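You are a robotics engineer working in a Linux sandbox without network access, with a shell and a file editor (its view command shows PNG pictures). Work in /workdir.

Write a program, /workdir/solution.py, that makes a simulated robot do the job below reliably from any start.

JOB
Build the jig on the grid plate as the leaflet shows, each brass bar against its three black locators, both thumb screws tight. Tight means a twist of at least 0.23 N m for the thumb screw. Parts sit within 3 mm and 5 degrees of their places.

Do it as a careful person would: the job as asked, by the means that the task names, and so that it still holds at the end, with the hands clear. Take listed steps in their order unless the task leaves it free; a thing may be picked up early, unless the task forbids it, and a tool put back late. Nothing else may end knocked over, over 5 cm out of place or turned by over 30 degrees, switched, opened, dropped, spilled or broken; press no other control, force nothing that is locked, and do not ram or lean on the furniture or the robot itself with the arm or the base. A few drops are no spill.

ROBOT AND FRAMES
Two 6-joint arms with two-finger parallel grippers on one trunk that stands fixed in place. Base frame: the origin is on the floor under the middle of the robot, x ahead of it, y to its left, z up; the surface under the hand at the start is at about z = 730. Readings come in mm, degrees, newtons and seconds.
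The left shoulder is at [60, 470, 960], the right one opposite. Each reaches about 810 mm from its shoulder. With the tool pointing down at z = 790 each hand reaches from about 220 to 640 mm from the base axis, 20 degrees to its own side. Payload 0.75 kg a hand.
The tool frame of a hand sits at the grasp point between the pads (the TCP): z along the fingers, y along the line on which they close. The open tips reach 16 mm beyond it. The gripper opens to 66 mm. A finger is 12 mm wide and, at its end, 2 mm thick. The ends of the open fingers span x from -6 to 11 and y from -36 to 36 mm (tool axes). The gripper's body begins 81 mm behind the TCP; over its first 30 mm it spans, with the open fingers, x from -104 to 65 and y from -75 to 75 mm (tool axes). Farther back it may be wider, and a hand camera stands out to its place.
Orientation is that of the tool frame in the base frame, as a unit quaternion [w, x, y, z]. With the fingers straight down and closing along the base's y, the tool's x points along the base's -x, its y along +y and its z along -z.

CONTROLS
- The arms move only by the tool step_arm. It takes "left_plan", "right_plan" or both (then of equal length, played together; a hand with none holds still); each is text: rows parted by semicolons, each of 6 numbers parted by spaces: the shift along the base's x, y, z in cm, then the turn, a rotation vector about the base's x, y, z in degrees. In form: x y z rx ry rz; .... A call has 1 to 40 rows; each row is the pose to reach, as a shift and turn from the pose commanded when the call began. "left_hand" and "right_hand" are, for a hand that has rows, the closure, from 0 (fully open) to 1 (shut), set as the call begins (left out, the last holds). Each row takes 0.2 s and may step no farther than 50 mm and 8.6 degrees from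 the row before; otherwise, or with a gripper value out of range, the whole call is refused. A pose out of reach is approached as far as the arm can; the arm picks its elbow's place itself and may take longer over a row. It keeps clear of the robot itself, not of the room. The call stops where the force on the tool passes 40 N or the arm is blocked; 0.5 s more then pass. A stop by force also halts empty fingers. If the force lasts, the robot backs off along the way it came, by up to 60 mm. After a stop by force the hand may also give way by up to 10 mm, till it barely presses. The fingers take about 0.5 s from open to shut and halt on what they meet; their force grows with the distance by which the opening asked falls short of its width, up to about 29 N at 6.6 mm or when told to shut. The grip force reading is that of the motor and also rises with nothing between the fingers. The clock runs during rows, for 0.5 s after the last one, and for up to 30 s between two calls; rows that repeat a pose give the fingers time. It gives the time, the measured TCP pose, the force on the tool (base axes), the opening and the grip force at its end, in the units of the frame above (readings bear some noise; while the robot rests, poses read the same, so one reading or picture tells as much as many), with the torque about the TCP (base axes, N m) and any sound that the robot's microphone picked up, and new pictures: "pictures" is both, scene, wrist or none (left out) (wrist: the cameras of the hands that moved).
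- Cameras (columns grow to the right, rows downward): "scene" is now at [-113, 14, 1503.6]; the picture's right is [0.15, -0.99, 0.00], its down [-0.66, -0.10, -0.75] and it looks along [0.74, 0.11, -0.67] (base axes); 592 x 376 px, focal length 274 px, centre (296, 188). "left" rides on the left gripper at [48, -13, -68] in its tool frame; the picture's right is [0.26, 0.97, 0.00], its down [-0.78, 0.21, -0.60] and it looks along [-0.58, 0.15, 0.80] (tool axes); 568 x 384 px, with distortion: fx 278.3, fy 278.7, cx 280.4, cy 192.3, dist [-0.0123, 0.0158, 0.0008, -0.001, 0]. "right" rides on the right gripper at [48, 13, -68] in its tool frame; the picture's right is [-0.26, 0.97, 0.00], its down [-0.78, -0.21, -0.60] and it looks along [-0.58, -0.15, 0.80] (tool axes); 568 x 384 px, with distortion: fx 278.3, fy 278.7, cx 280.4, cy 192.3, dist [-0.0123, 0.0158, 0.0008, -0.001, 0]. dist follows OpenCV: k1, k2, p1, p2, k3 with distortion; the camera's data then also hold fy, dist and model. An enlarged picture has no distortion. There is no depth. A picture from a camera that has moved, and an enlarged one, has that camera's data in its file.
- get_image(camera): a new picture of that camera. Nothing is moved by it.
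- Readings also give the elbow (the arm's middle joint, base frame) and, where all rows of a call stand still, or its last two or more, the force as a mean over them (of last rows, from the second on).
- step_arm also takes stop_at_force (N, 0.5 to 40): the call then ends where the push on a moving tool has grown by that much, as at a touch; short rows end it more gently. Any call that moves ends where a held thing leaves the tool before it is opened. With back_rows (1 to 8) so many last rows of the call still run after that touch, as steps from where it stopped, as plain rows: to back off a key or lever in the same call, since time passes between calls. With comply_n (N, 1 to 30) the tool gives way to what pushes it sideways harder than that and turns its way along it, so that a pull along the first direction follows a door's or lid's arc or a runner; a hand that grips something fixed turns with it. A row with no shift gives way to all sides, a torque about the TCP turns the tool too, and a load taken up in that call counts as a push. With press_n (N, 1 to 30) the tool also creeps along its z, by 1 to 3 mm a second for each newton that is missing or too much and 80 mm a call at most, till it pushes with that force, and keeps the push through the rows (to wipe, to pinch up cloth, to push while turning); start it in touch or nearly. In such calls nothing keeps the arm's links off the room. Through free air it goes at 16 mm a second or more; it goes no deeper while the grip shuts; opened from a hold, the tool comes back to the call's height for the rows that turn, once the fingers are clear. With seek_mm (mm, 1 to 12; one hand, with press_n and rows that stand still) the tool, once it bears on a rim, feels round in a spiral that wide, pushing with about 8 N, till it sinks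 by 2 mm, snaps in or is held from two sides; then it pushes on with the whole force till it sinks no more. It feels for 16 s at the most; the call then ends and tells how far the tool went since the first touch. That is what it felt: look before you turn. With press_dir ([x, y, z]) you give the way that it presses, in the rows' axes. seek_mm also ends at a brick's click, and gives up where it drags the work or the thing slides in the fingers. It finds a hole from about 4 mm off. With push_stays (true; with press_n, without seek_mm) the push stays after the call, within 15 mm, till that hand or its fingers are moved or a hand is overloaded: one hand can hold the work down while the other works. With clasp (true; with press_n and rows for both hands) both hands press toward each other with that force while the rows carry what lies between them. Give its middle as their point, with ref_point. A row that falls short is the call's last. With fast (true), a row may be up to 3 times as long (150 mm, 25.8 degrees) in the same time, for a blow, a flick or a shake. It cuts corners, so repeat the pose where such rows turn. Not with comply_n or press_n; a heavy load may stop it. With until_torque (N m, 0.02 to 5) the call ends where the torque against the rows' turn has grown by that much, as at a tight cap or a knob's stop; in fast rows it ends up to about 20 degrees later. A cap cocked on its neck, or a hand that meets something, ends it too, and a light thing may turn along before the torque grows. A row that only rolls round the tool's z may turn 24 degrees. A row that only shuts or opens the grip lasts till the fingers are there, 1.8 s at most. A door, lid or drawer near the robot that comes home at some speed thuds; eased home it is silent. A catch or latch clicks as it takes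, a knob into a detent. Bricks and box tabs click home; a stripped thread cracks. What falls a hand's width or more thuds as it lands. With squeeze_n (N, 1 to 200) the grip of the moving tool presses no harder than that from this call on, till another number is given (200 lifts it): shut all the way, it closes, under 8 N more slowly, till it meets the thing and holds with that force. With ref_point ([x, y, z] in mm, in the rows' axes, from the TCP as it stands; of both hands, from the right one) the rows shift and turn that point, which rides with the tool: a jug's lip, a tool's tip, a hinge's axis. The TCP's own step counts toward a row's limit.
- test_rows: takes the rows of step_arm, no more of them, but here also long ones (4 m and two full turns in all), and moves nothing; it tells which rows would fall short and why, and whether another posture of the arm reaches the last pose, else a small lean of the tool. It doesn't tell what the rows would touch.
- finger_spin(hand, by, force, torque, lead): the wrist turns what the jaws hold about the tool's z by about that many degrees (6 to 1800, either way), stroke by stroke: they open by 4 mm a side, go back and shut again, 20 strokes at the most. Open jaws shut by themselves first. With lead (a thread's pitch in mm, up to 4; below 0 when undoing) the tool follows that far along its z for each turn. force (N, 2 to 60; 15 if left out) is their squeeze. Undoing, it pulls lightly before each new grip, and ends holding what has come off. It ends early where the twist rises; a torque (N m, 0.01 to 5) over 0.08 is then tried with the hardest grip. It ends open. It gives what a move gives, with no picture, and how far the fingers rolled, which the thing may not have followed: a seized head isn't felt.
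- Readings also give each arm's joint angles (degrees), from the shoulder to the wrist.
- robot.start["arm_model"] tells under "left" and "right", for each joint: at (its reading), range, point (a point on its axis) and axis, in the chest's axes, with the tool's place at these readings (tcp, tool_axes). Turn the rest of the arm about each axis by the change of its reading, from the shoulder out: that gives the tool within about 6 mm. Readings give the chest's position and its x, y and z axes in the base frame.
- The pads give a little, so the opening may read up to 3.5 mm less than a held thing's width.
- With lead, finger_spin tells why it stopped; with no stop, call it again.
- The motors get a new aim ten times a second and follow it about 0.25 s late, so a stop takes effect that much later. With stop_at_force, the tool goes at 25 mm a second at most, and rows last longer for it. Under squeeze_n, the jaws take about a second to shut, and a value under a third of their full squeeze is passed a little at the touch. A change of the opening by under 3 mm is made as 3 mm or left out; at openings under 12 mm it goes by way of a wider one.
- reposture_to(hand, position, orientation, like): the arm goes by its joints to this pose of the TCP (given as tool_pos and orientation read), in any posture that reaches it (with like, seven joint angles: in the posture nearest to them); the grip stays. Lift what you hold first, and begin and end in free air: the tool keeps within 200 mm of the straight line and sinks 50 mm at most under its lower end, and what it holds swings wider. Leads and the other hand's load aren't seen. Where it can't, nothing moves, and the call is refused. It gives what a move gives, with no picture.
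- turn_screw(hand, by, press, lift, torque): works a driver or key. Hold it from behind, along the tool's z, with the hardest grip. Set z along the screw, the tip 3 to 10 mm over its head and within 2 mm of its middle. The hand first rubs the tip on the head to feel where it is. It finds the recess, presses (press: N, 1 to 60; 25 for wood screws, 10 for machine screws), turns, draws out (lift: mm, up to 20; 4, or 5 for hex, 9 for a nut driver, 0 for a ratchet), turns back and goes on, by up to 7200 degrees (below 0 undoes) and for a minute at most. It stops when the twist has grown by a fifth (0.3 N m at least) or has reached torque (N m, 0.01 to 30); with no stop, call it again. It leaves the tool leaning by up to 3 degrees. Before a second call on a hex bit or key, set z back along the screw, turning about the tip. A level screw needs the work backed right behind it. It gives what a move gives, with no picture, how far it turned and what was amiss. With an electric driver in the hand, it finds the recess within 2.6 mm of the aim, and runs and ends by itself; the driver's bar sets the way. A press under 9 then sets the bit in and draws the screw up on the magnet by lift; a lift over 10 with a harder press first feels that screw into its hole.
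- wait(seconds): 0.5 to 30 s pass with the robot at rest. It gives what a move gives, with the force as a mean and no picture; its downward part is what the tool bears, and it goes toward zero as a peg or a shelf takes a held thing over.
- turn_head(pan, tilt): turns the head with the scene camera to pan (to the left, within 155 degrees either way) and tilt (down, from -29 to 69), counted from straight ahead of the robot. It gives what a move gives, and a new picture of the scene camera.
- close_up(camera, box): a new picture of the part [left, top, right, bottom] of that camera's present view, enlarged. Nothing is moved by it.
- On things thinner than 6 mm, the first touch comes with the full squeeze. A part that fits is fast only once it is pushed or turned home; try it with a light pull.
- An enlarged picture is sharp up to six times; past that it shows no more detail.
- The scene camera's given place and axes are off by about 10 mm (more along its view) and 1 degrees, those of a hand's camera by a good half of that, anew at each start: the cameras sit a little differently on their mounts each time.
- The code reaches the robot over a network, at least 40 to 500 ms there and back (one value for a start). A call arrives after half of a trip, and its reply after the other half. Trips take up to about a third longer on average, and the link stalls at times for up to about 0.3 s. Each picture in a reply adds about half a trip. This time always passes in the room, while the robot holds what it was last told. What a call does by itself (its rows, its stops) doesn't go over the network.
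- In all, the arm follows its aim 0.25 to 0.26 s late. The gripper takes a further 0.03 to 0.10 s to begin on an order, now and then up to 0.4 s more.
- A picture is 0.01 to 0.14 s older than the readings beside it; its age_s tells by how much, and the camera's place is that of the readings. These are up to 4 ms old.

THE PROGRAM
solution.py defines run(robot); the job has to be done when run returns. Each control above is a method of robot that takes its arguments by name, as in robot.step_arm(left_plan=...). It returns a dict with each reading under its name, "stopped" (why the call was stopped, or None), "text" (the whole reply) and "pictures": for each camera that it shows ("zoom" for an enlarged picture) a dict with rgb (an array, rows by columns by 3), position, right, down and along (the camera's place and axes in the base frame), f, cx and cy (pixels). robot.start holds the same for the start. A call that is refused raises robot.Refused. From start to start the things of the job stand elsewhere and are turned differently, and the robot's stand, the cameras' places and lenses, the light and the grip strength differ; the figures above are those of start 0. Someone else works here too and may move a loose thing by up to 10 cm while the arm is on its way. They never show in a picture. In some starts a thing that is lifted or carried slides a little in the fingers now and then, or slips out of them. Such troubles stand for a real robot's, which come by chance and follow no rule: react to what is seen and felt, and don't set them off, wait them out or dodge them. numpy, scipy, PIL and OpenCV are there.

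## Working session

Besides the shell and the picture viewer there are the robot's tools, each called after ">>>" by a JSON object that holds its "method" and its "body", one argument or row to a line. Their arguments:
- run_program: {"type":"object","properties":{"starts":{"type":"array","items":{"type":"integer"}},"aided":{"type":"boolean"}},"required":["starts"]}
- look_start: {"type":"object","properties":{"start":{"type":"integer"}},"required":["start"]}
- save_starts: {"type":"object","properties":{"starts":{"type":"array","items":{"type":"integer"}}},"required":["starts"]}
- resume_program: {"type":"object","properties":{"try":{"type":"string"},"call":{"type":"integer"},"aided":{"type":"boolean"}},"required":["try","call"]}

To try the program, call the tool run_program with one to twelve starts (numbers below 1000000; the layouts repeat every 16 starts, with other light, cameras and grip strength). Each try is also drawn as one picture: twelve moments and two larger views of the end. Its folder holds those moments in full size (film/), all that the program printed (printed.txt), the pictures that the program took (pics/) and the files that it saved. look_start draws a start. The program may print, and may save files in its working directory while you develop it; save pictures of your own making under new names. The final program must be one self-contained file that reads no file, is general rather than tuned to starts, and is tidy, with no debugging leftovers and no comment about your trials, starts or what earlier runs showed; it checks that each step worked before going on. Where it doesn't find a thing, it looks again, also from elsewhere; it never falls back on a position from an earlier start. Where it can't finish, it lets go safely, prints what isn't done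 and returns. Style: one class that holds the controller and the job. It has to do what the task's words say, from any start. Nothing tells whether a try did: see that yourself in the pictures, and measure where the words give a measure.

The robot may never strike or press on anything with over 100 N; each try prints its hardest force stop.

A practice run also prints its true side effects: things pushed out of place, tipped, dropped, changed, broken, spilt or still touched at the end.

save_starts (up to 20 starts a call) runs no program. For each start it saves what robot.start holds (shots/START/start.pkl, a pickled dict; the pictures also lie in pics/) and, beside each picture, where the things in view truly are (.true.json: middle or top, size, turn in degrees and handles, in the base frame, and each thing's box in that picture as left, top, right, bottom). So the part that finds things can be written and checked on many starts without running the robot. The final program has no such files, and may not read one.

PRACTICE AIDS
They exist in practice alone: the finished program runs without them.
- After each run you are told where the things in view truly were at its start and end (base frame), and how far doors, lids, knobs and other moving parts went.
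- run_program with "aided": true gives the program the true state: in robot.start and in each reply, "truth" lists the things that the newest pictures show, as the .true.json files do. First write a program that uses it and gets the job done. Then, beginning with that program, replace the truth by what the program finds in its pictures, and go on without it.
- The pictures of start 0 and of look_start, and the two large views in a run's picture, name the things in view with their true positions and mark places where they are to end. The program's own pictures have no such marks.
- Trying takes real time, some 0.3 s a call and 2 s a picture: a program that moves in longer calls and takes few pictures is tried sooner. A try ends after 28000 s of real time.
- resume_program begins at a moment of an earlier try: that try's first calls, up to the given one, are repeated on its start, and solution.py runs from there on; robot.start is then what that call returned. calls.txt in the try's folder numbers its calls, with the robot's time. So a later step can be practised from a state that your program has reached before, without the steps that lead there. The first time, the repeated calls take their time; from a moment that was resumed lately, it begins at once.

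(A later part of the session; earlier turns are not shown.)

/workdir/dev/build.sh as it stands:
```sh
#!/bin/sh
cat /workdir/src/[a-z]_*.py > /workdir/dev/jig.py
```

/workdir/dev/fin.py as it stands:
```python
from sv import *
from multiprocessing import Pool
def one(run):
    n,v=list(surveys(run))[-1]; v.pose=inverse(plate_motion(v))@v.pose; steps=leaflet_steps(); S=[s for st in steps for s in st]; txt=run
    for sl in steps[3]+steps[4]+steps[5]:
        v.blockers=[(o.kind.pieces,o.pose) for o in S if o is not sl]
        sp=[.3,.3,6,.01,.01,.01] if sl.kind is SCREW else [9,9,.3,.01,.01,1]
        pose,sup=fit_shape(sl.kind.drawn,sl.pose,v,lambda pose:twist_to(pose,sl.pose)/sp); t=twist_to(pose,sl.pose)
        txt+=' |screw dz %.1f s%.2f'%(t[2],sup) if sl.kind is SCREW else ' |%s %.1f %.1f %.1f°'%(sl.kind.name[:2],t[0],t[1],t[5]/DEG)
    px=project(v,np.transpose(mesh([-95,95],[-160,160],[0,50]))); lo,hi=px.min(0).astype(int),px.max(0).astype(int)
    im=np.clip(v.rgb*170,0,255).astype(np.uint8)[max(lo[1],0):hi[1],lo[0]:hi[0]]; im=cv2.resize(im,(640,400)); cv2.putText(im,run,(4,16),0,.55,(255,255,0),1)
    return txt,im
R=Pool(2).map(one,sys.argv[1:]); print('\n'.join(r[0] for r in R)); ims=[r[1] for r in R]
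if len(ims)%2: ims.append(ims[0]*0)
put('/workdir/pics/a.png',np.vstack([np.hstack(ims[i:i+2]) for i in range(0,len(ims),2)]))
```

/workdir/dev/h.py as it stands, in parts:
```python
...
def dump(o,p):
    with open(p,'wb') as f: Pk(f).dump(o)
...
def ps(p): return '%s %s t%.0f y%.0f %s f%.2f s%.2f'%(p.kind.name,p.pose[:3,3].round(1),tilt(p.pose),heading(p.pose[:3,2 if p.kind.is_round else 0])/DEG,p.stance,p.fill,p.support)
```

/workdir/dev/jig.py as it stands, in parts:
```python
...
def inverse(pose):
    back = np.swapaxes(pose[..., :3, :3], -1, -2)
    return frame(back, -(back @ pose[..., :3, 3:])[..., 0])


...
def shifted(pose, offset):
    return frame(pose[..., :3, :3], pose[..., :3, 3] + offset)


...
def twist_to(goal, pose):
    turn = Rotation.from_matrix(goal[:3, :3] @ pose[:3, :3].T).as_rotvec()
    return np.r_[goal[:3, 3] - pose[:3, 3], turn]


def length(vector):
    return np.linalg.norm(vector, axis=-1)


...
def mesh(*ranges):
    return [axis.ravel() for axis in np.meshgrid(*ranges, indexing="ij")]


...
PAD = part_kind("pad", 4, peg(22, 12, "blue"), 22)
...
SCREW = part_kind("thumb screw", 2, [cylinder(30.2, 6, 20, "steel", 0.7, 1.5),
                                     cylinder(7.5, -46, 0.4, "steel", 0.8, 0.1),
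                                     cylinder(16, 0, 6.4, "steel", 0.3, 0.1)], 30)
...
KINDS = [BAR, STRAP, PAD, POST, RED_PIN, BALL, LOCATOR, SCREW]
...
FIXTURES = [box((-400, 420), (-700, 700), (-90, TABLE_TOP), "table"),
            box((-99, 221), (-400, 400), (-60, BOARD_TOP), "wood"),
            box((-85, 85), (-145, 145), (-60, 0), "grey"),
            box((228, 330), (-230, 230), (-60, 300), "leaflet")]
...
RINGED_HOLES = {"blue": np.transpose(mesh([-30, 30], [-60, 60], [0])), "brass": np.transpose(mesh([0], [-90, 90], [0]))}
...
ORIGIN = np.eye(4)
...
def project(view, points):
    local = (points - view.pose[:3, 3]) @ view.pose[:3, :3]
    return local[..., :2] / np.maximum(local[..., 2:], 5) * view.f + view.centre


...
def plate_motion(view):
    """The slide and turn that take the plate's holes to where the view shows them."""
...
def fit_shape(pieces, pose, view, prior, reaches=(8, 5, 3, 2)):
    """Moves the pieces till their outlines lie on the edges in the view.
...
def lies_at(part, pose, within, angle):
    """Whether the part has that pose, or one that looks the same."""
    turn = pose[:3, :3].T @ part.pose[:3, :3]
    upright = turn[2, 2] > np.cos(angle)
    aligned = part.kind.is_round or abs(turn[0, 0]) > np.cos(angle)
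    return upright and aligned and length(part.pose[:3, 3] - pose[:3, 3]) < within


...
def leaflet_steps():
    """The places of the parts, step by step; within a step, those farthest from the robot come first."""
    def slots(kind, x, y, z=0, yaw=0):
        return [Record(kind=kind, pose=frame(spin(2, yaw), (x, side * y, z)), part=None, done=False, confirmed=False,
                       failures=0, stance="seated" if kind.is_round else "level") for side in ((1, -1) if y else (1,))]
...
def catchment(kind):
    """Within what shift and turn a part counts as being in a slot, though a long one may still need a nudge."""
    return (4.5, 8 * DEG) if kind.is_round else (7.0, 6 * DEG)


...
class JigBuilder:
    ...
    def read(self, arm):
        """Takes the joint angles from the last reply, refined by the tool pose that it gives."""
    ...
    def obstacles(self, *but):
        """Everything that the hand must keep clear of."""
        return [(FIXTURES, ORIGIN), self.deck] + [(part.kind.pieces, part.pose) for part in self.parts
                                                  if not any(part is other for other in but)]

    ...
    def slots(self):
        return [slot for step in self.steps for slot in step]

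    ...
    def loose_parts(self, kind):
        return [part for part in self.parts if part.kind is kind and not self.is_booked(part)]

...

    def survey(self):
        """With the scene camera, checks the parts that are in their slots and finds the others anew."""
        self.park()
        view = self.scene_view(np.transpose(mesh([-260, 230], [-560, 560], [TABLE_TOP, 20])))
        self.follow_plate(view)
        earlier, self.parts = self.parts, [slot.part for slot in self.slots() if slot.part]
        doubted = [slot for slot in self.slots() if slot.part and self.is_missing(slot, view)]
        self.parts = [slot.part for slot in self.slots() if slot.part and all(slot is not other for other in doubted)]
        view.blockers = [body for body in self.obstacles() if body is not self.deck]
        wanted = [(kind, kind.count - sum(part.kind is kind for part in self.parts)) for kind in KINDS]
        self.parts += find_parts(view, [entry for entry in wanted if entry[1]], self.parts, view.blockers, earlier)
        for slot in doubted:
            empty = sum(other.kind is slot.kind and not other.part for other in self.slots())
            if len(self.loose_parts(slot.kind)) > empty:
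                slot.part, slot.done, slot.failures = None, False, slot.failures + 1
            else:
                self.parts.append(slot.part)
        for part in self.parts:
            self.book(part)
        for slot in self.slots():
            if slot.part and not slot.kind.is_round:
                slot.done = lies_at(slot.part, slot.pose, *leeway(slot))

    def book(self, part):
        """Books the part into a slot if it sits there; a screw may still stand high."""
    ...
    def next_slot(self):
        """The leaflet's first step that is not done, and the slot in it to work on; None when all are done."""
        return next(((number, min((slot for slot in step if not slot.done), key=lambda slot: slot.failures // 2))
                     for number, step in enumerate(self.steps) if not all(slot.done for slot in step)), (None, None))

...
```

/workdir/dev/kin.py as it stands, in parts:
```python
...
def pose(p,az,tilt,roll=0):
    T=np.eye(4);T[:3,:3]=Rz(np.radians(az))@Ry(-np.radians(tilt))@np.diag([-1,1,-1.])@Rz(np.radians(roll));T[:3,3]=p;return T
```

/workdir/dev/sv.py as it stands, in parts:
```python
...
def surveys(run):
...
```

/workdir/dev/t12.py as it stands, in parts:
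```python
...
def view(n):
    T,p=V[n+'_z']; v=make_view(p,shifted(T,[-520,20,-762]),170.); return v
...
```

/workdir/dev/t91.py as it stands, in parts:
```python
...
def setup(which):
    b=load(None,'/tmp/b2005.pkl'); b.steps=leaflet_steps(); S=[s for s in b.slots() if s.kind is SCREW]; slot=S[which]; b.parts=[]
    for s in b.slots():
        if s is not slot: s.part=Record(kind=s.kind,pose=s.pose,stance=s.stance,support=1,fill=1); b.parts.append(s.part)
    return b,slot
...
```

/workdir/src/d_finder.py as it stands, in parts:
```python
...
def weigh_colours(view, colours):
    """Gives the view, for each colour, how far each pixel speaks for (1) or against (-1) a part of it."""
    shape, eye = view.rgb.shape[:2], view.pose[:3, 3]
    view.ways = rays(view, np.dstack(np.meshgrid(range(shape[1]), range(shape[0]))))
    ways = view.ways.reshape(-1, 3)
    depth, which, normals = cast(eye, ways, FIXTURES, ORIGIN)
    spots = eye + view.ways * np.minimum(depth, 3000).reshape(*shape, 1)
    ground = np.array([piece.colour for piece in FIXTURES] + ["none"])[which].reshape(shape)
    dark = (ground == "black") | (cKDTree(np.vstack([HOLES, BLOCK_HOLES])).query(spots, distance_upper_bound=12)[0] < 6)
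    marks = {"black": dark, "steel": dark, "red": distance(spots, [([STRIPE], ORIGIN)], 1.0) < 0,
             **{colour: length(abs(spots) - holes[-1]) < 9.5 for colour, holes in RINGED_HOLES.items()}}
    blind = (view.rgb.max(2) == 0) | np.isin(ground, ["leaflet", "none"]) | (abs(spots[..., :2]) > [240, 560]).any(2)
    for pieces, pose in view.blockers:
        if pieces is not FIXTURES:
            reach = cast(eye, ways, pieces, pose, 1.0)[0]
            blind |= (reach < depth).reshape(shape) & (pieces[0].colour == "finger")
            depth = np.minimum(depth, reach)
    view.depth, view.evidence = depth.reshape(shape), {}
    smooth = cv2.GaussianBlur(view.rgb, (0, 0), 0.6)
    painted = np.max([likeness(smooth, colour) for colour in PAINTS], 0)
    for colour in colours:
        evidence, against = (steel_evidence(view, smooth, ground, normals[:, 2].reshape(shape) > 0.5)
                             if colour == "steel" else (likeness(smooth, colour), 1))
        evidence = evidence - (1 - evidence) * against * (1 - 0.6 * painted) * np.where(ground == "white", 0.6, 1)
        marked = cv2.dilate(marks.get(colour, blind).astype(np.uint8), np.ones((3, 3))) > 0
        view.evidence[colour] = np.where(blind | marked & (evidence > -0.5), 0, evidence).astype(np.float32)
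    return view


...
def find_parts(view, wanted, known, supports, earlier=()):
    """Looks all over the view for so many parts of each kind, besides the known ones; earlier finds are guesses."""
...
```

View /workdir/pics/a.png

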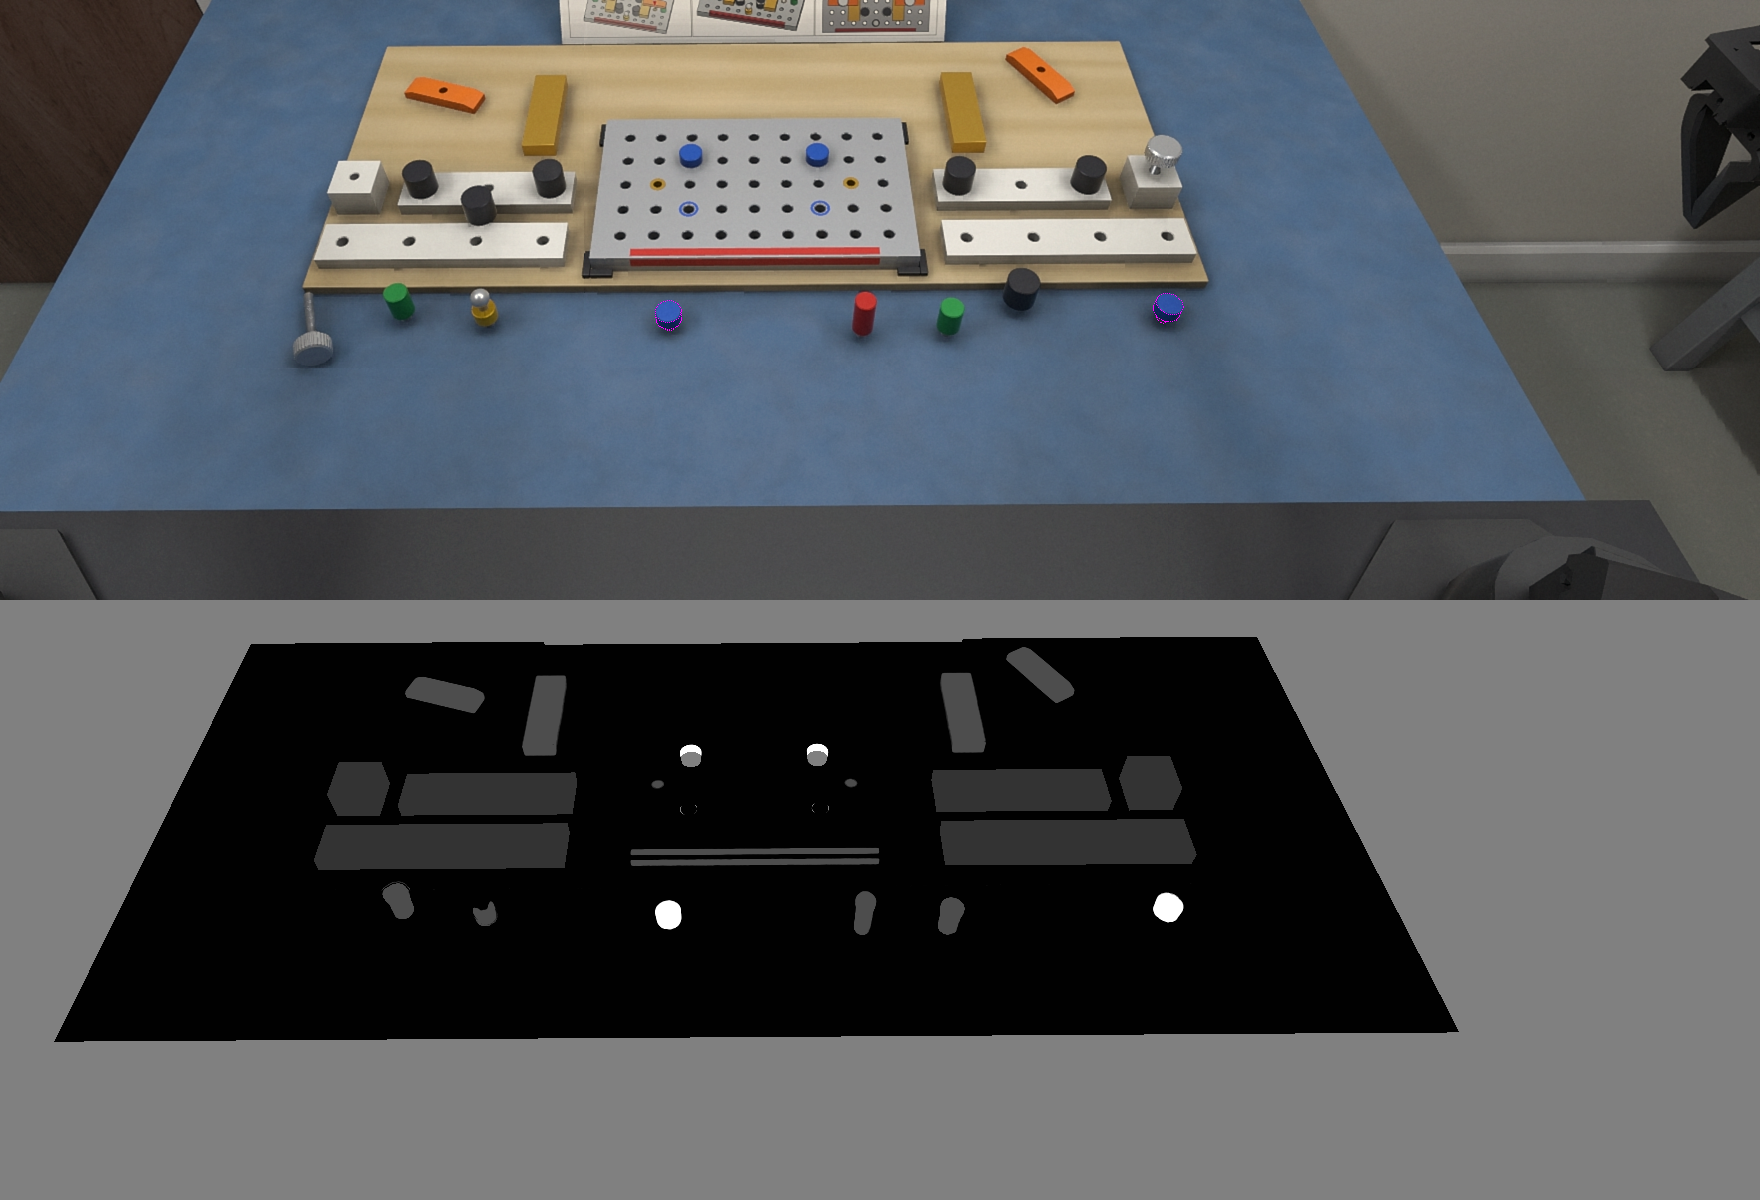

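View /workdir/pics/b.png

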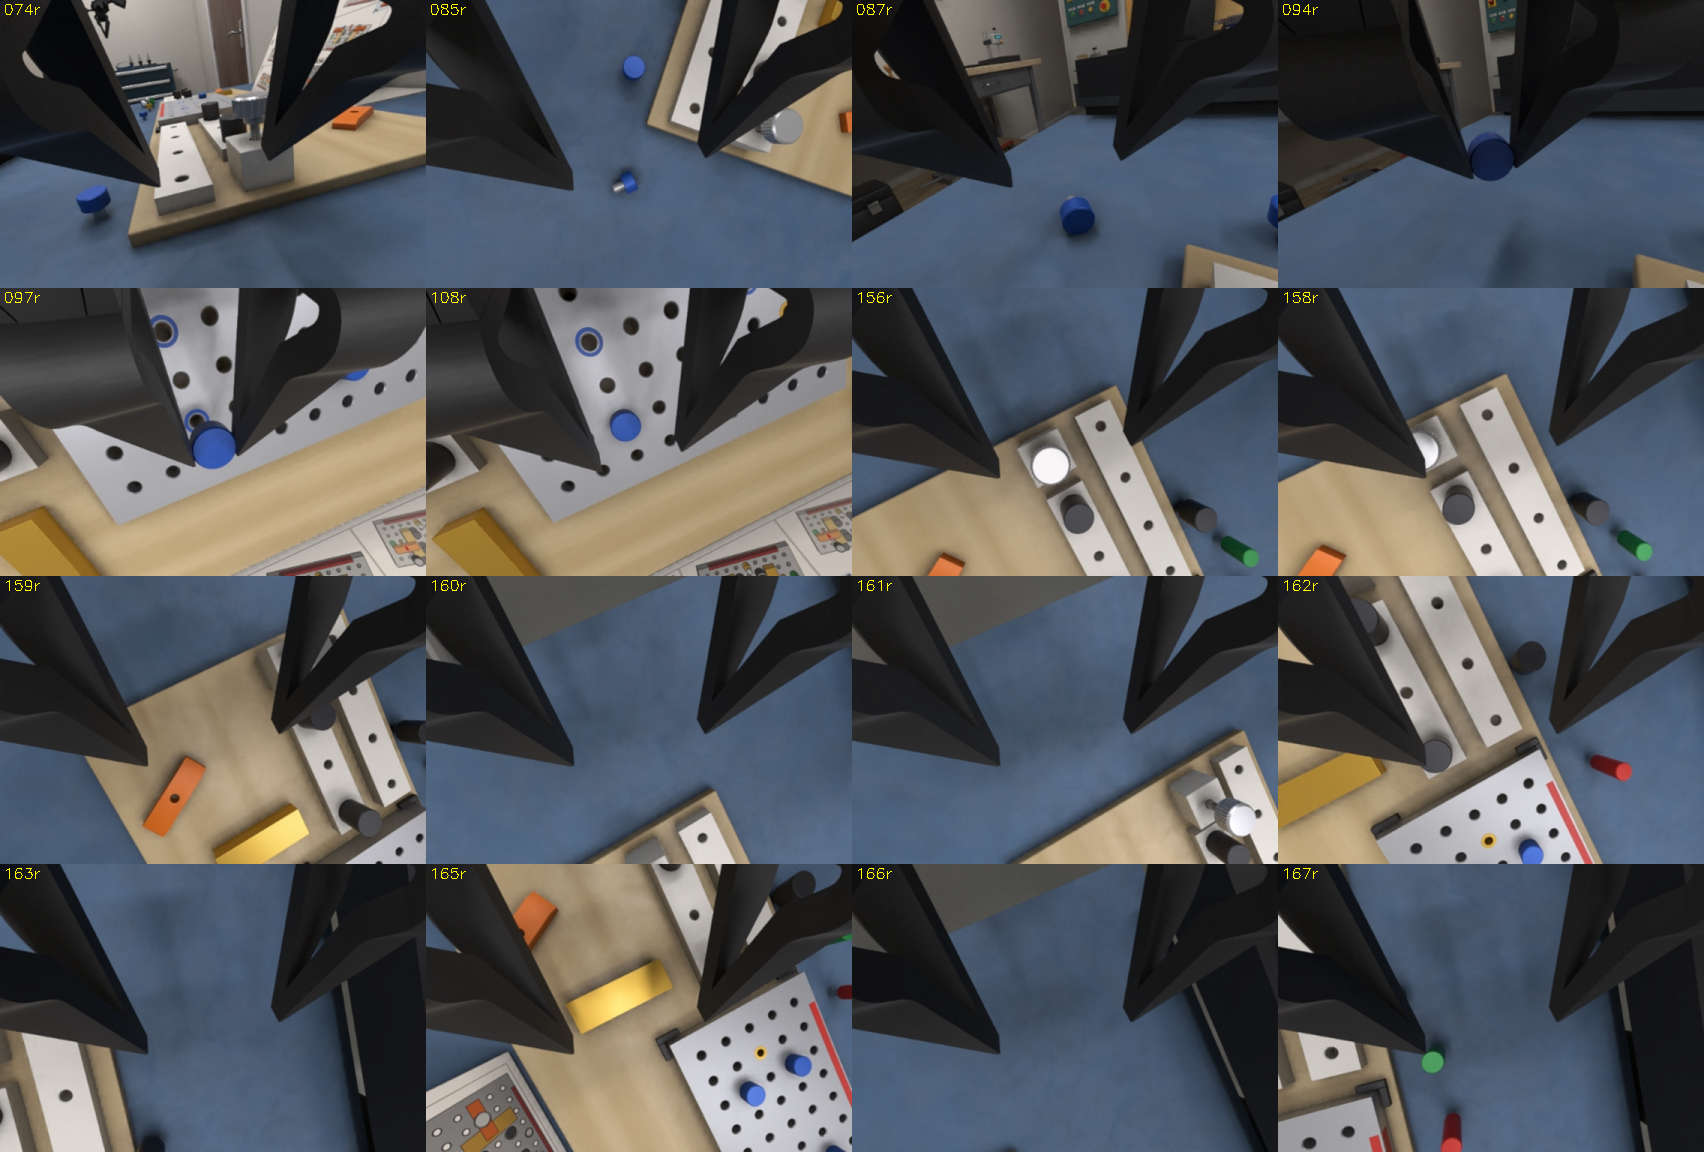

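```bash
cd /workdir; python - <<'EOF'
def sub(f,a,b):
    s=open(f).read(); assert s.count(a)==1,(f,a,s.count(a)); open(f,'w').write(s.replace(a,b))
sub('src/d_finder.py','''        marked = cv2.dilate(marks.get(colour, blind).astype(np.uint8), np.ones((3, 3))) > 0
''','''        marked = cv2.dilate(marks.get(colour, blind).astype(np.uint8), np.ones((3, 3))) > 0
        if colour in RINGED_HOLES:  # a printed ring is thin, unlike a part that covers it
            marked &= cv2.morphologyEx(evidence.astype(np.float32), cv2.MORPH_OPEN, np.ones((9, 9))) < 0.3
''')
EOF
sh dev/build.sh; cd dev; cat > t96.py <<'EOF'
from sv import *
from multiprocessing import Pool
import itertools
def one(run):
    out=[]; seen=set()
    for n,v in surveys(run):
        v.pose=inverse(plate_motion(v))@v.pose; steps=leaflet_steps(); S=[s for st in steps for s in st]
        def there(s,bl):
            v.blockers=bl; return fit_shape(s.kind.drawn,s.pose,v,lambda pose:twist_to(pose,s.pose)/[1,1,1,.01,.01,.03])[1]>.5
        full=[k for k,st in enumerate(steps) if all(there(s,[(o.kind.pieces,o.pose) for t in steps[:k+1] for o in t if o is not s]) for s in st)]
        k=max(full,default=-1)
        if k in seen: continue
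        seen.add(k)
        if k<0:
            v.blockers=[(FIXTURES,ORIGIN)]; P=find_parts(v,[(PAD,8)],[],v.blockers); out.append('%s %d empty: %d pads, on plate %s'%(run,n,len(P),[ps(p) for p in P if (abs(p.pose[:2,3])<[85,145]).all()])); continue
        px=project(v,np.transpose(mesh([-95,95],[-165,165],[0,70]))); lo,hi=np.maximum(px.min(0),0).astype(int),px.max(0).astype(int)
        w=Record(rgb=v.rgb[lo[1]:hi[1],lo[0]:hi[0]],f=v.f,centre=v.centre-lo,pose=v.pose); txt='%s %d step %d:'%(run,n,k)
        for s in steps[k]:
            known=[Record(kind=o.kind,pose=o.pose) for t in steps[:k+1] for o in t if o is not s]
            w.blockers=[(FIXTURES,ORIGIN)]+[(o.kind.pieces,o.pose) for o in known]
            P=find_parts(w,[(s.kind,1)],known,w.blockers)
            ok=P and lies_at(P[0],shifted(s.pose,np.clip(P[0].pose[2,3]-s.pose[2,3],0,7*(s.kind is SCREW))*Z),*catchment(s.kind))
            txt+=' ok%.2f/%.2f'%(P[0].fill,P[0].support) if ok else ' MISS[%s %s -> %s]'%(s.kind.name,s.pose[:2,3],[ps(p) for p in P])
        out.append(txt)
    return '\n'.join(out)
for l in Pool(2).imap(one,sys.argv[1:]): print(l,flush=True)
EOF
time timeout 280 python t96.py 044_start2005 044_start2001 044_start2023 044_start2002 044_start2004 044_start2008 044_start2011 041_start2015 042_start2003 041_start2009
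```

```text
044_start2005 5 empty: 4 pads, on plate []
044_start2005 189 step 0: ok0.57/0.96 ok0.56/0.96 ok0.57/0.96 ok0.59/0.96
044_start2001 5 empty: 4 pads, on plate []
044_start2001 130 step 0: ok0.59/0.95 ok0.61/0.93 ok0.58/0.92 ok0.61/0.89
044_start2001 263 step 1: ok0.81/0.93 ok0.79/0.92 ok0.84/0.93 ok0.86/0.93 ok0.86/0.93 ok0.88/0.93
044_start2001 365 step 2: ok0.64/0.96 ok0.36/0.82 ok0.71/0.94 ok0.71/0.92
044_start2001 407 step 3: ok0.63/0.92 ok0.65/0.85
044_start2001 448 step 4: ok0.83/0.70 ok0.89/0.84
044_start2001 573 step 5: MISS[thumb screw [ 0. 90.] -> []] MISS[thumb screw [  0. -90.] -> []]
044_start2023 5 empty: 4 pads, on plate []
044_start2023 162 step 0: ok0.68/0.96 ok0.68/0.95 ok0.72/0.96 ok0.67/0.95
044_start2023 287 step 1: ok0.82/0.94 ok0.83/0.93 ok0.87/0.92 ok0.89/0.95 ok0.87/0.94 ok0.91/0.96
044_start2023 373 step 2: ok0.73/0.97 ok0.45/0.81 ok0.78/0.93 ok0.76/0.94
044_start2023 418 step 3: ok0.64/0.85 ok0.64/0.93
044_start2023 466 step 4: ok0.93/0.84 ok0.91/0.86
044_start2023 608 step 5: MISS[thumb screw [ 0. 90.] -> []] MISS[thumb screw [  0. -90.] -> []]
044_start2002 5 empty: 4 pads, on plate []
044_start2002 125 step 0: ok0.62/0.95 ok0.60/0.97 ok0.63/0.96 ok0.61/0.97
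044_start2002 276 step 1: ok0.79/0.93 ok0.80/0.91 ok0.86/0.91 ok0.85/0.88 ok0.88/0.94 ok0.87/0.93
044_start2002 369 step 2: ok0.66/0.97 ok0.37/0.78 ok0.72/0.92 ok0.73/0.91
044_start2002 436 step 3: MISS[brass bar [-4. 60.] -> ['brass bar [-16.1  59.   26.1] t0 y-0 level f0.60 s0.87']] ok0.67/0.87
044_start2002 482 step 4: ok0.92/0.89 ok0.90/0.84
044_start2002 602 step 5: MISS[thumb screw [ 0. 90.] -> []] MISS[thumb screw [  0. -90.] -> []]
044_start2004 5 empty: 4 pads, on plate []
044_start2004 137 step 0: ok0.66/0.96 ok0.65/0.96 ok0.65/0.94 ok0.66/0.95
044_start2004 276 step 1: ok0.82/0.94 ok0.81/0.94 ok0.85/0.94 ok0.83/0.94 ok0.88/0.94 ok0.89/0.92
044_start2004 377 step 2: ok0.69/0.97 ok0.38/0.78 ok0.74/0.96 ok0.74/0.93
044_start2004 420 step 3: ok0.60/0.91 ok0.66/0.81
044_start2004 461 step 4: ok0.91/0.88 ok0.91/0.86
044_start2004 580 step 5: MISS[thumb screw [ 0. 90.] -> []] MISS[thumb screw [  0. -90.] -> []]
044_start2008 5 empty: 4 pads, on plate []
044_start2008 134 step 0: ok0.54/0.94 ok0.52/0.93 ok0.55/0.87 ok0.54/0.88
044_start2008 260 step 1: ok0.77/0.93 ok0.77/0.90 ok0.84/0.90 ok0.85/0.89 ok0.86/0.94 ok0.85/0.93
044_start2008 352 step 2: ok0.64/0.96 ok0.37/0.79 ok0.66/0.92 ok0.67/0.90
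044_start2008 408 step 3: MISS[brass bar [-4. 60.] -> ['brass bar [-16.7  58.7  26.1] t0 y-0 level f0.57 s0.86']] ok0.65/0.80
044_start2008 442 step 4: ok0.86/0.87 ok0.84/0.66
044_start2008 546 step 5: MISS[thumb screw [ 0. 90.] -> []] MISS[thumb screw [  0. -90.] -> []]
044_start2011 5 empty: 4 pads, on plate []
044_start2011 133 step 0: ok0.57/0.88 ok0.56/0.90 ok0.60/0.87 ok0.58/0.85
044_start2011 266 step 1: ok0.79/0.92 ok0.80/0.93 ok0.86/0.93 ok0.87/0.93 ok0.88/0.90 ok0.89/0.93
044_start2011 340 step 2: ok0.66/0.96 ok0.39/0.83 ok0.72/0.91 ok0.71/0.93
044_start2011 387 step 3: ok0.67/0.89 ok0.67/0.79
044_start2011 432 step 4: MISS[strap [ 0. 90.] -> ['strap [-0.3 98.7 40. ] t180 y90 inverted f0.65 s0.66']] MISS[strap [  0. -90.] -> ['strap [ -0.4 -95.9  40. ] t180 y90 inverted f0.68 s0.65']]
044_start2011 543 step 5: MISS[thumb screw [ 0. 90.] -> []] MISS[thumb screw [  0. -90.] -> []]
041_start2015 5 empty: 4 pads, on plate []
041_start2015 285 step 0: ok0.66/0.96 ok0.66/0.96 ok0.68/0.95 ok0.69/0.94
041_start2015 506 step 1: ok0.82/0.93 ok0.82/0.94 ok0.83/0.90 ok0.88/0.94 ok0.89/0.91 ok0.91/0.93
041_start2015 611 step 2: ok0.72/0.97 ok0.43/0.80 ok0.76/0.92 ok0.75/0.94
041_start2015 662 step 3: ok0.67/0.82 ok0.68/0.92
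041_start2015 717 step 4: MISS[strap [ 0. 90.] -> ['strap [-0.2 95.4 40. ] t180 y91 inverted f0.72 s0.67']] MISS[strap [  0. -90.] -> ['strap [ -0.7 -98.6  40. ] t180 y90 inverted f0.70 s0.66']]
041_start2015 877 step 5: MISS[thumb screw [ 0. 90.] -> []] MISS[thumb screw [  0. -90.] -> []]
042_start2003 5 empty: 4 pads, on plate []
042_start2003 165 step 0: ok0.62/0.96 ok0.61/0.95 ok0.61/0.96 ok0.61/0.95
042_start2003 327 step 1: ok0.80/0.91 ok0.80/0.90 ok0.82/0.93 ok0.85/0.91 ok0.88/0.92 ok0.86/0.95
042_start2003 398 step 2: ok0.61/0.97 ok0.37/0.78 ok0.72/0.93 ok0.74/0.92
042_start2003 440 step 3: ok0.64/0.89 ok0.67/0.80
042_start2003 471 step 4: ok0.87/0.89 ok0.91/0.85
042_start2003 602 step 5: MISS[thumb screw [ 0. 90.] -> []] MISS[thumb screw [  0. -90.] -> []]
041_start2009 5 empty: 4 pads, on plate []
041_start2009 140 step 0: ok0.67/0.96 ok0.66/0.95 ok0.68/0.94 ok0.65/0.92
041_start2009 385 step 1: ok0.84/0.94 ok0.82/0.94 ok0.82/0.95 ok0.87/0.91 ok0.87/0.94 ok0.88/0.93
041_start2009 462 step 2: ok0.69/0.97 ok0.40/0.84 ok0.75/0.94 ok0.76/0.94
041_start2009 512 step 3: ok0.61/0.92 ok0.61/0.83
041_start2009 550 step 4: ok0.87/0.88 ok0.88/0.87
041_start2009 681 step 5: MISS[thumb screw [ 0. 90.] -> []] MISS[thumb screw [  0. -90.] -> []]
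real	3m4.310s
user	5m38.138s
sys	0m4.574s
```

```bash
cd /workdir/dev; cat > t97.py <<'EOF'
from sv import *
from multiprocessing import Pool
def one(run):
    out=[]
    for n,v in surveys(run):
        v.pose=inverse(plate_motion(v))@v.pose; steps=leaflet_steps()
        def there(s,bl):
            v.blockers=bl; return fit_shape(s.kind.drawn,s.pose,v,lambda pose:twist_to(pose,s.pose)/[1,1,1,.01,.01,.03])[1]>.5
        k=max([k for k,st in enumerate(steps) if all(there(s,[(o.kind.pieces,o.pose) for t in steps[:k+1] for o in t if o is not s]) for s in st)],default=-1)
        for j in (k,k+1):
            if 0<=j<6:
                for s in steps[j]:
                    if s.kind.is_round:
                        v.blockers=[(FIXTURES,ORIGIN)]+[(o.kind.pieces,o.pose) for t in steps[:k+1] for o in t if o is not s]
                        start=shifted(s.pose,3*(s.kind is SCREW)*Z)
                        pose,sup=fit_shape(s.kind.drawn,start,v,lambda pose:twist_to(pose,start)/[1,1,3,.01,.01,1])
                        out.append((s.kind.name,j==k,sup,pose[2,3]-s.pose[2,3],length((pose-s.pose)[:2,3]),run,n))
    return out
R=sum(Pool(2).map(one,sys.argv[1:]),[]); pickle.dump(R,open('/tmp/r97.pkl','wb'))
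for k in KINDS:
    for full in (True,False):
        r=[x for x in R if x[0]==k.name and x[1]==full]
        if r: print(k.name,full,len(r),np.histogram([x[2] for x in r],np.arange(0,1.01,.1))[0], 'dz',np.percentile([x[3] for x in r],[0,50,100]) if full else '')
for x in R:
    if x[0]==SCREW.name and (x[1] or x[2]>.25): print('%s %s %.2f dz %.1f xy %.1f %s %d'%x)
EOF
time timeout 200 python t97.py 044_start2001 044_start2023 044_start2002 044_start2004 044_start2008 044_start2011 042_start2003 041_start2009 031_start3 031_start5 026_start3 042_start2010
```

```text
pad True 104 [ 0  0  0  0  0  0  0  0 16 88] dz [-0.22  0.32  0.8 ]
pad False 172 [84 70  2  0  0  0  0  0  0 16] dz 
heel post True 34 [ 0  0  0  0  0  0  0  2  1 31] dz [-0.19  0.3   0.56]
heel post False 28 [28  0  0  0  0  0  0  0  0  0] dz 
red pin True 17 [ 0  0  0  0  0  0  0  0  0 17] dz [0.21 0.35 0.68]
red pin False 14 [13  0  0  0  0  0  0  0  0  1] dz 
datum ball True 17 [ 0  0  0  0  0  0  0 12  5  0] dz [-0.65 -0.44 -0.23]
datum ball False 14 [13  0  0  0  0  0  0  1  0  0] dz 
locator True 84 [ 0  0  0  0  0  0  0  0  8 76] dz [-0.17  0.23  0.74]
locator False 156 [77 29  0  0  0  0  0  0  4 46] dz 
thumb screw True 18 [ 0  0  0  0  0 15  3  0  0  0] dz [-0.15  0.07  0.26]
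thumb screw False 56 [ 3 39  4  0  0  9  1  0  0  0] dz 
thumb screw True 0.55 dz 0.2 xy 0.4 044_start2001 573
thumb screw True 0.52 dz 0.0 xy 0.4 044_start2001 573
thumb screw True 0.58 dz -0.1 xy 0.3 044_start2023 608
thumb screw True 0.62 dz 0.2 xy 0.3 044_start2023 608
thumb screw True 0.60 dz 0.2 xy 0.3 044_start2002 602
thumb screw True 0.52 dz 0.1 xy 0.3 044_start2002 602
thumb screw True 0.57 dz 0.2 xy 0.4 044_start2004 580
thumb screw True 0.60 dz 0.2 xy 0.3 044_start2004 580
thumb screw True 0.53 dz -0.1 xy 0.4 044_start2008 546
thumb screw True 0.54 dz -0.1 xy 0.4 044_start2008 546
thumb screw True 0.59 dz 0.3 xy 0.3 044_start2011 543
thumb screw True 0.56 dz 0.2 xy 0.4 044_start2011 543
thumb screw True 0.55 dz 0.1 xy 0.3 042_start2003 602
thumb screw True 0.56 dz -0.0 xy 0.4 042_start2003 602
thumb screw True 0.62 dz -0.1 xy 0.3 041_start2009 681
thumb screw True 0.60 dz -0.0 xy 0.4 041_start2009 681
thumb screw False 0.58 dz 4.3 xy 0.2 031_start3 846
thumb screw False 0.59 dz 4.3 xy 0.2 031_start3 913
thumb screw False 0.58 dz 4.3 xy 0.2 031_start3 945
thumb screw False 0.58 dz 4.3 xy 0.2 031_start3 978
thumb screw False 0.58 dz 4.2 xy 0.2 031_start3 1013
thumb screw False 0.53 dz 4.6 xy 0.2 031_start5 720
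thumb screw False 0.59 dz 4.4 xy 0.2 031_start5 720
thumb screw False 0.59 dz 0.0 xy 0.4 026_start3 732
thumb screw True 0.55 dz 0.0 xy 0.4 026_start3 833
thumb screw True 0.58 dz -0.1 xy 0.4 026_start3 833
thumb screw False 0.64 dz 0.0 xy 0.4 042_start2010 590
thumb screw False 0.51 dz 0.0 xy 0.3 042_start2010 590
real	0m39.634s
user	1m3.542s
sys	0m1.194s
```

```bash
cd /workdir; python - <<'EOF'
def sub(f,a,b):
    s=open(f).read(); assert s.count(a)==1,(f,a,s.count(a)); open(f,'w').write(s.replace(a,b))
sub('src/q_main.py','''    def survey(self):
''','''    def find_seated(self, slot, view):
        """Books a round part whose outline the view shows in this slot, though it was taken for lost."""
        start = shifted(slot.pose, 3 * (slot.kind is SCREW) * Z)
        pose, support = fit_shape(slot.kind.drawn, start, Record(**{**vars(view), "blockers": self.obstacles()}),
                                  lambda pose: twist_to(pose, start) / [1, 1, 3, 0.01, 0.01, 1])
        part = Record(kind=slot.kind, pose=pose, stance="seated", support=support, fill=1.0)
        if support > (0.42 if slot.kind is SCREW else 0.65) and self.book(part):
            self.parts.append(part)

    def survey(self):
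''')
sub('src/q_main.py','''for other in doubted)]
        view.blockers''','''for other in doubted)]
        for slot in self.slots():
            if slot.failures and slot.kind.is_round and not slot.part:
                self.find_seated(slot, view)
        view.blockers''')
EOF
sh dev/build.sh; awk 'length>120' dev/jig.py; cd dev; cat > t98.py <<'EOF'
from t91 import *
from sv import *
def test(run,n,empty,upto):
    b,_=setup(0); b.steps=leaflet_steps(); v=next(v for k,v in surveys(run) if k==n)
    b.park=lambda:None; b.scene_view=lambda r:v; b.scene=Record(pose=v.pose); b.parts=[]
    for a in b.arms: a.sightings=[]
    for k,st in enumerate(b.steps[:upto+1]):
        for j,s in enumerate(st):
            if k==upto and j in empty: s.failures=1; continue
            s.part=Record(kind=s.kind,pose=s.pose,stance=s.stance,support=1,fill=1); s.done=True; b.parts.append(s.part)
    b.survey(); print(run,n,[(bool(s.part),s.done,s.part and round(s.part.pose[2,3],1)) for s in b.steps[upto]],len(b.parts),[ps(p) for p in b.loose_parts(b.steps[upto][0].kind)],b.next_slot()[0])
test('044_start2005',113,(1,2,3),0); test('044_start2001',573,(0,1),5); test('044_start2001',448,(0,1),5); test('031_start5',720,(0,1),5)
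EOF
python t98.py & python fin.py 044_start2023 044_start2001 044_start2002 044_start2004 044_start2008 044_start2011; wait; cd ..;  ls runs/044_start2023/pics/*.png | xargs -n1 basename | sed 's/.png//' | awk -F_ '$1>415 && $1<470{printf "%s%s ", $1, substr($2,1,1)}'; python - <<'EOF'
import cv2,numpy as np,glob,os
F=[f for f in sorted(glob.glob('runs/044_start2023/pics/4*_right.png')) if 424<int(os.path.basename(f)[:3])<466][:12]; ims=[]
for f in F:
    im=cv2.resize(cv2.imread(f)[::-1,::-1],(426,288),interpolation=cv2.INTER_AREA); cv2.putText(im,os.path.basename(f)[:3],(3,14),0,.5,(0,255,255),1); ims.append(im)
while len(ims)%4: ims.append(ims[0]*0)
cv2.imwrite('pics/b.png',np.vstack([np.hstack(ims[i:i+4]) for i in range(0,len(ims),4)]))
EOF
```

```text
044_start2023 |br 0.4 0.2 0.1° |br 0.0 0.5 0.1° |st 0.5 -0.3 0.8° |st 0.5 -0.2 2.6° |screw dz -0.4 s0.56 |screw dz -0.1 s0.60
044_start2001 |br 0.2 -0.1 -0.0° |br 0.3 0.4 0.0° |st -0.8 0.5 1.1° |st -1.2 0.4 1.7° |screw dz -0.3 s0.52 |screw dz -0.4 s0.51
044_start2002 |br 0.6 -0.5 0.0° |br -0.1 0.5 0.2° |st 0.6 -0.5 -0.4° |st -0.3 -1.0 0.4° |screw dz -0.2 s0.58 |screw dz -0.3 s0.49
044_start2004 |br 0.1 0.1 -0.0° |br 0.0 0.3 0.3° |st -0.3 1.1 0.1° |st -1.2 -0.3 1.0° |screw dz -0.3 s0.55 |screw dz -0.2 s0.58
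044_start2008 |br 0.2 -0.5 -0.1° |br -0.4 0.2 0.4° |st -1.0 0.8 1.0° |st -0.7 -0.4 0.7° |screw dz -0.6 s0.51 |screw dz -0.5 s0.51
044_start2011 |br 0.2 0.0 0.2° |br -0.4 0.4 0.2° |st 0.5 0.5 -0.4° |st -0.9 -0.2 -0.0° |screw dz -0.3 s0.56 |screw dz -0.4 s0.55
044_start2005 113 [(True, True, np.float64(0.0)), (True, True, np.float64(0.0)), (False, False, None), (False, False, None)] 20 ['pad [-131.3 -353.3  -20. ] t0 y79 level f0.87 s0.81', 'pad [-135.3   73.9  -20. ] t0 y5 level f0.90 s0.78'] 0
044_start2001 573 [(True, False, np.float64(40.2)), (True, False, np.float64(40.0))] 20 [] 5
044_start2001 448 [(False, False, None), (False, False, None)] 20 ['thumb screw [-94.7 395.9  -4.9] t90 y-98 askew f0.65 s0.81', 'thumb screw [ -64.4 -429.   -18.6] t78 y180 askew f0.56 s0.75'] 5
031_start5 720 [(True, False, np.float64(44.6)), (True, False, np.float64(44.4))] 20 [] 5
416r 418z 419z 420z 421z 422z 423z 424l 428l 429l 435l 438r 445r 446r 456r 458r 464r 466z 467z 468z 469z 
```

View /workdir/pics/a.png

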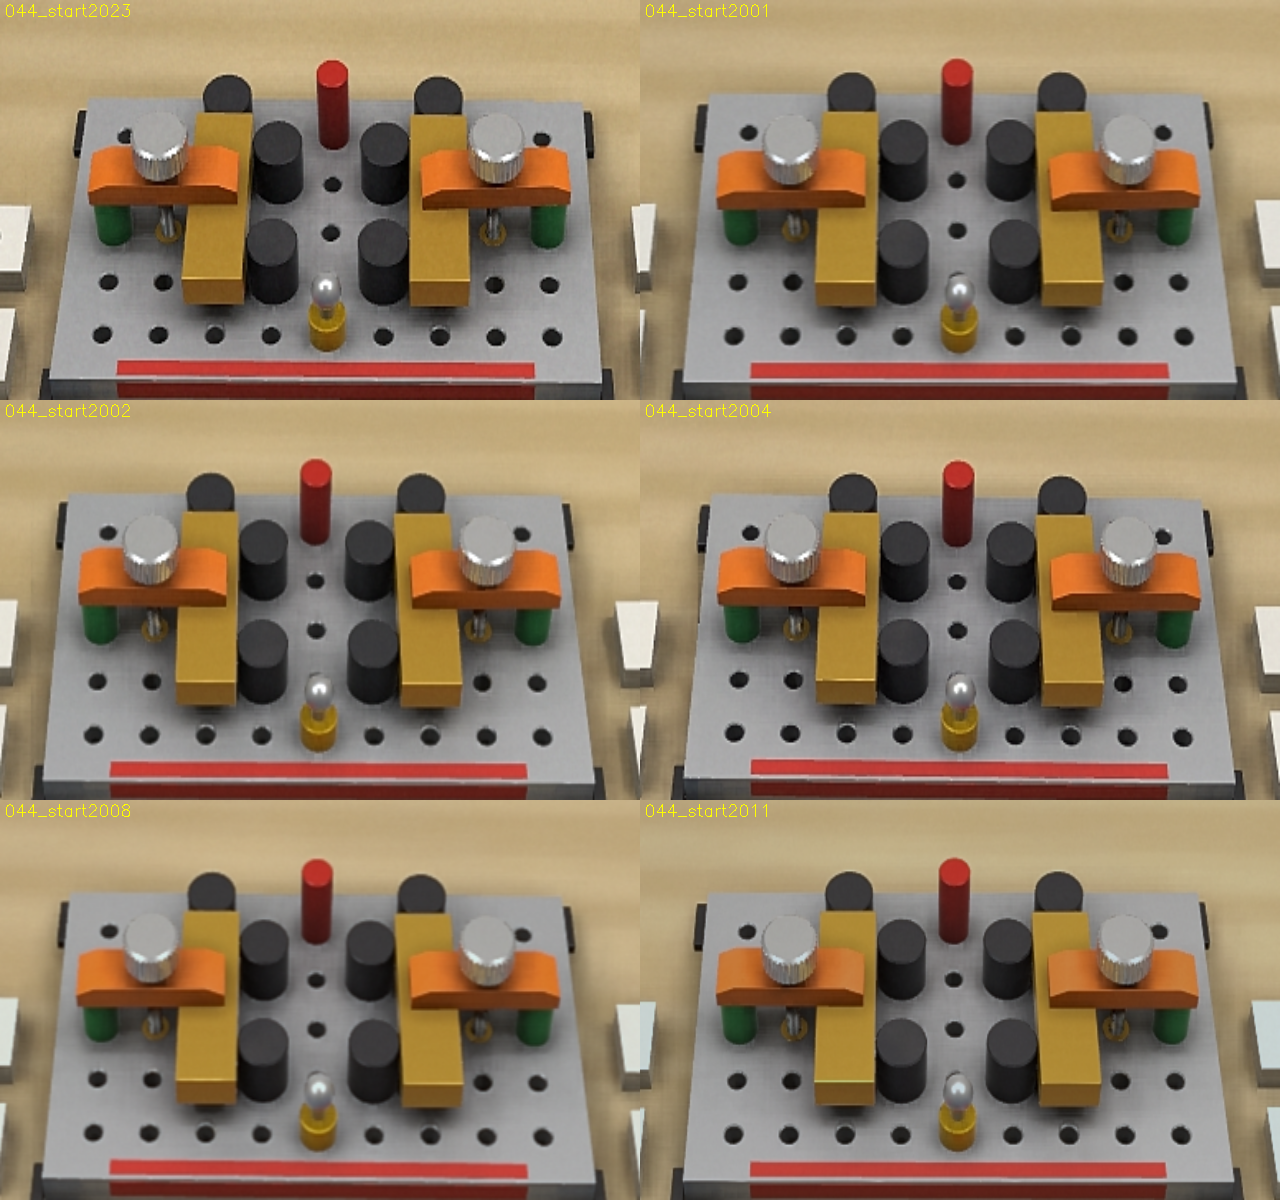

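View /workdir/pics/b.png

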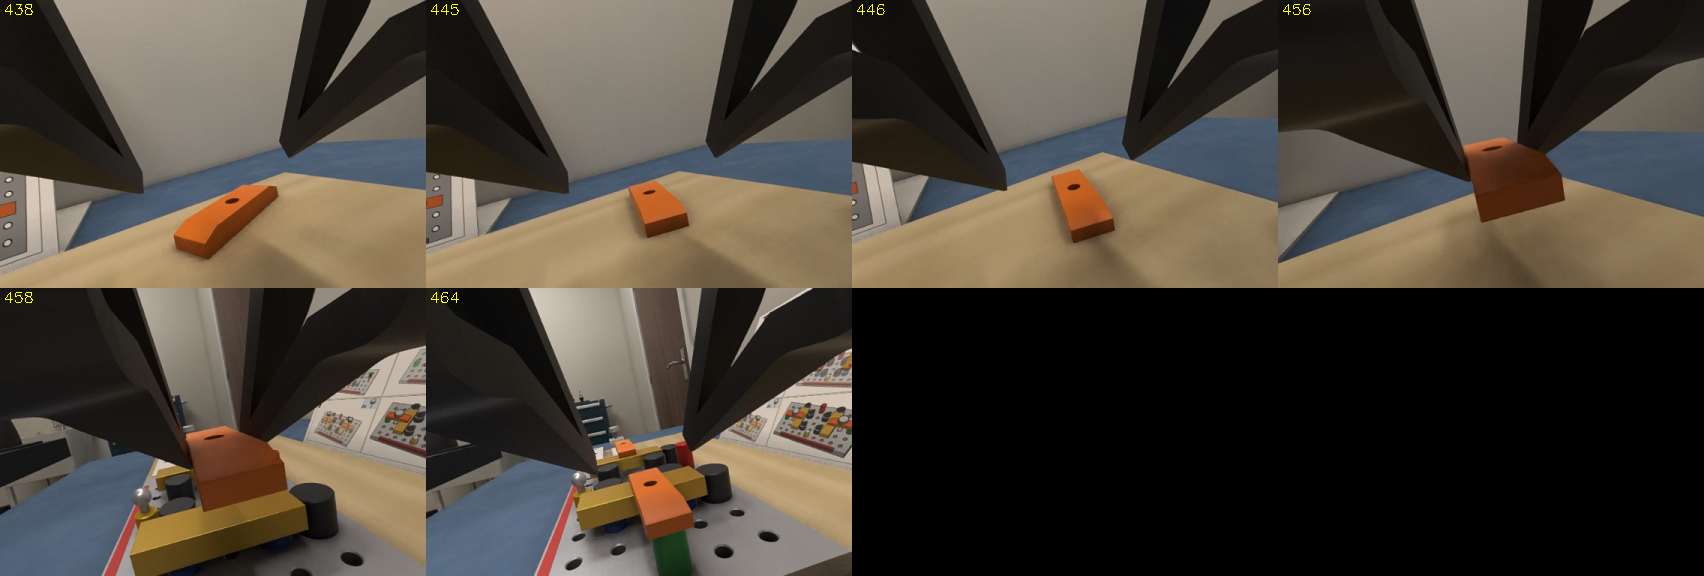

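```bash
cd /workdir; cp dev/jig.py versions/v5.py; cp dev/jig.py solution.py; python -c "import ast;ast.parse(open('solution.py').read())"; diff versions/v4.py solution.py
```

```text
626a627,628
>         if colour in RINGED_HOLES:  # a printed ring is thin, unlike a part that covers it
>             marked &= cv2.morphologyEx(evidence.astype(np.float32), cv2.MORPH_OPEN, np.ones((9, 9))) < 0.3
1845a1848,1856
>     def find_seated(self, slot, view):
>         """Books a round part whose outline the view shows in this slot, though it was taken for lost."""
>         start = shifted(slot.pose, 3 * (slot.kind is SCREW) * Z)
>         pose, support = fit_shape(slot.kind.drawn, start, Record(**{**vars(view), "blockers": self.obstacles()}),
>                                   lambda pose: twist_to(pose, start) / [1, 1, 3, 0.01, 0.01, 1])
>         part = Record(kind=slot.kind, pose=pose, stance="seated", support=support, fill=1.0)
>         if support > (0.42 if slot.kind is SCREW else 0.65) and self.book(part):
>             self.parts.append(part)
> 
1853a1865,1867
>         for slot in self.slots():
>             if slot.failures and slot.kind.is_round and not slot.part:
>                 self.find_seated(slot, view)
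```

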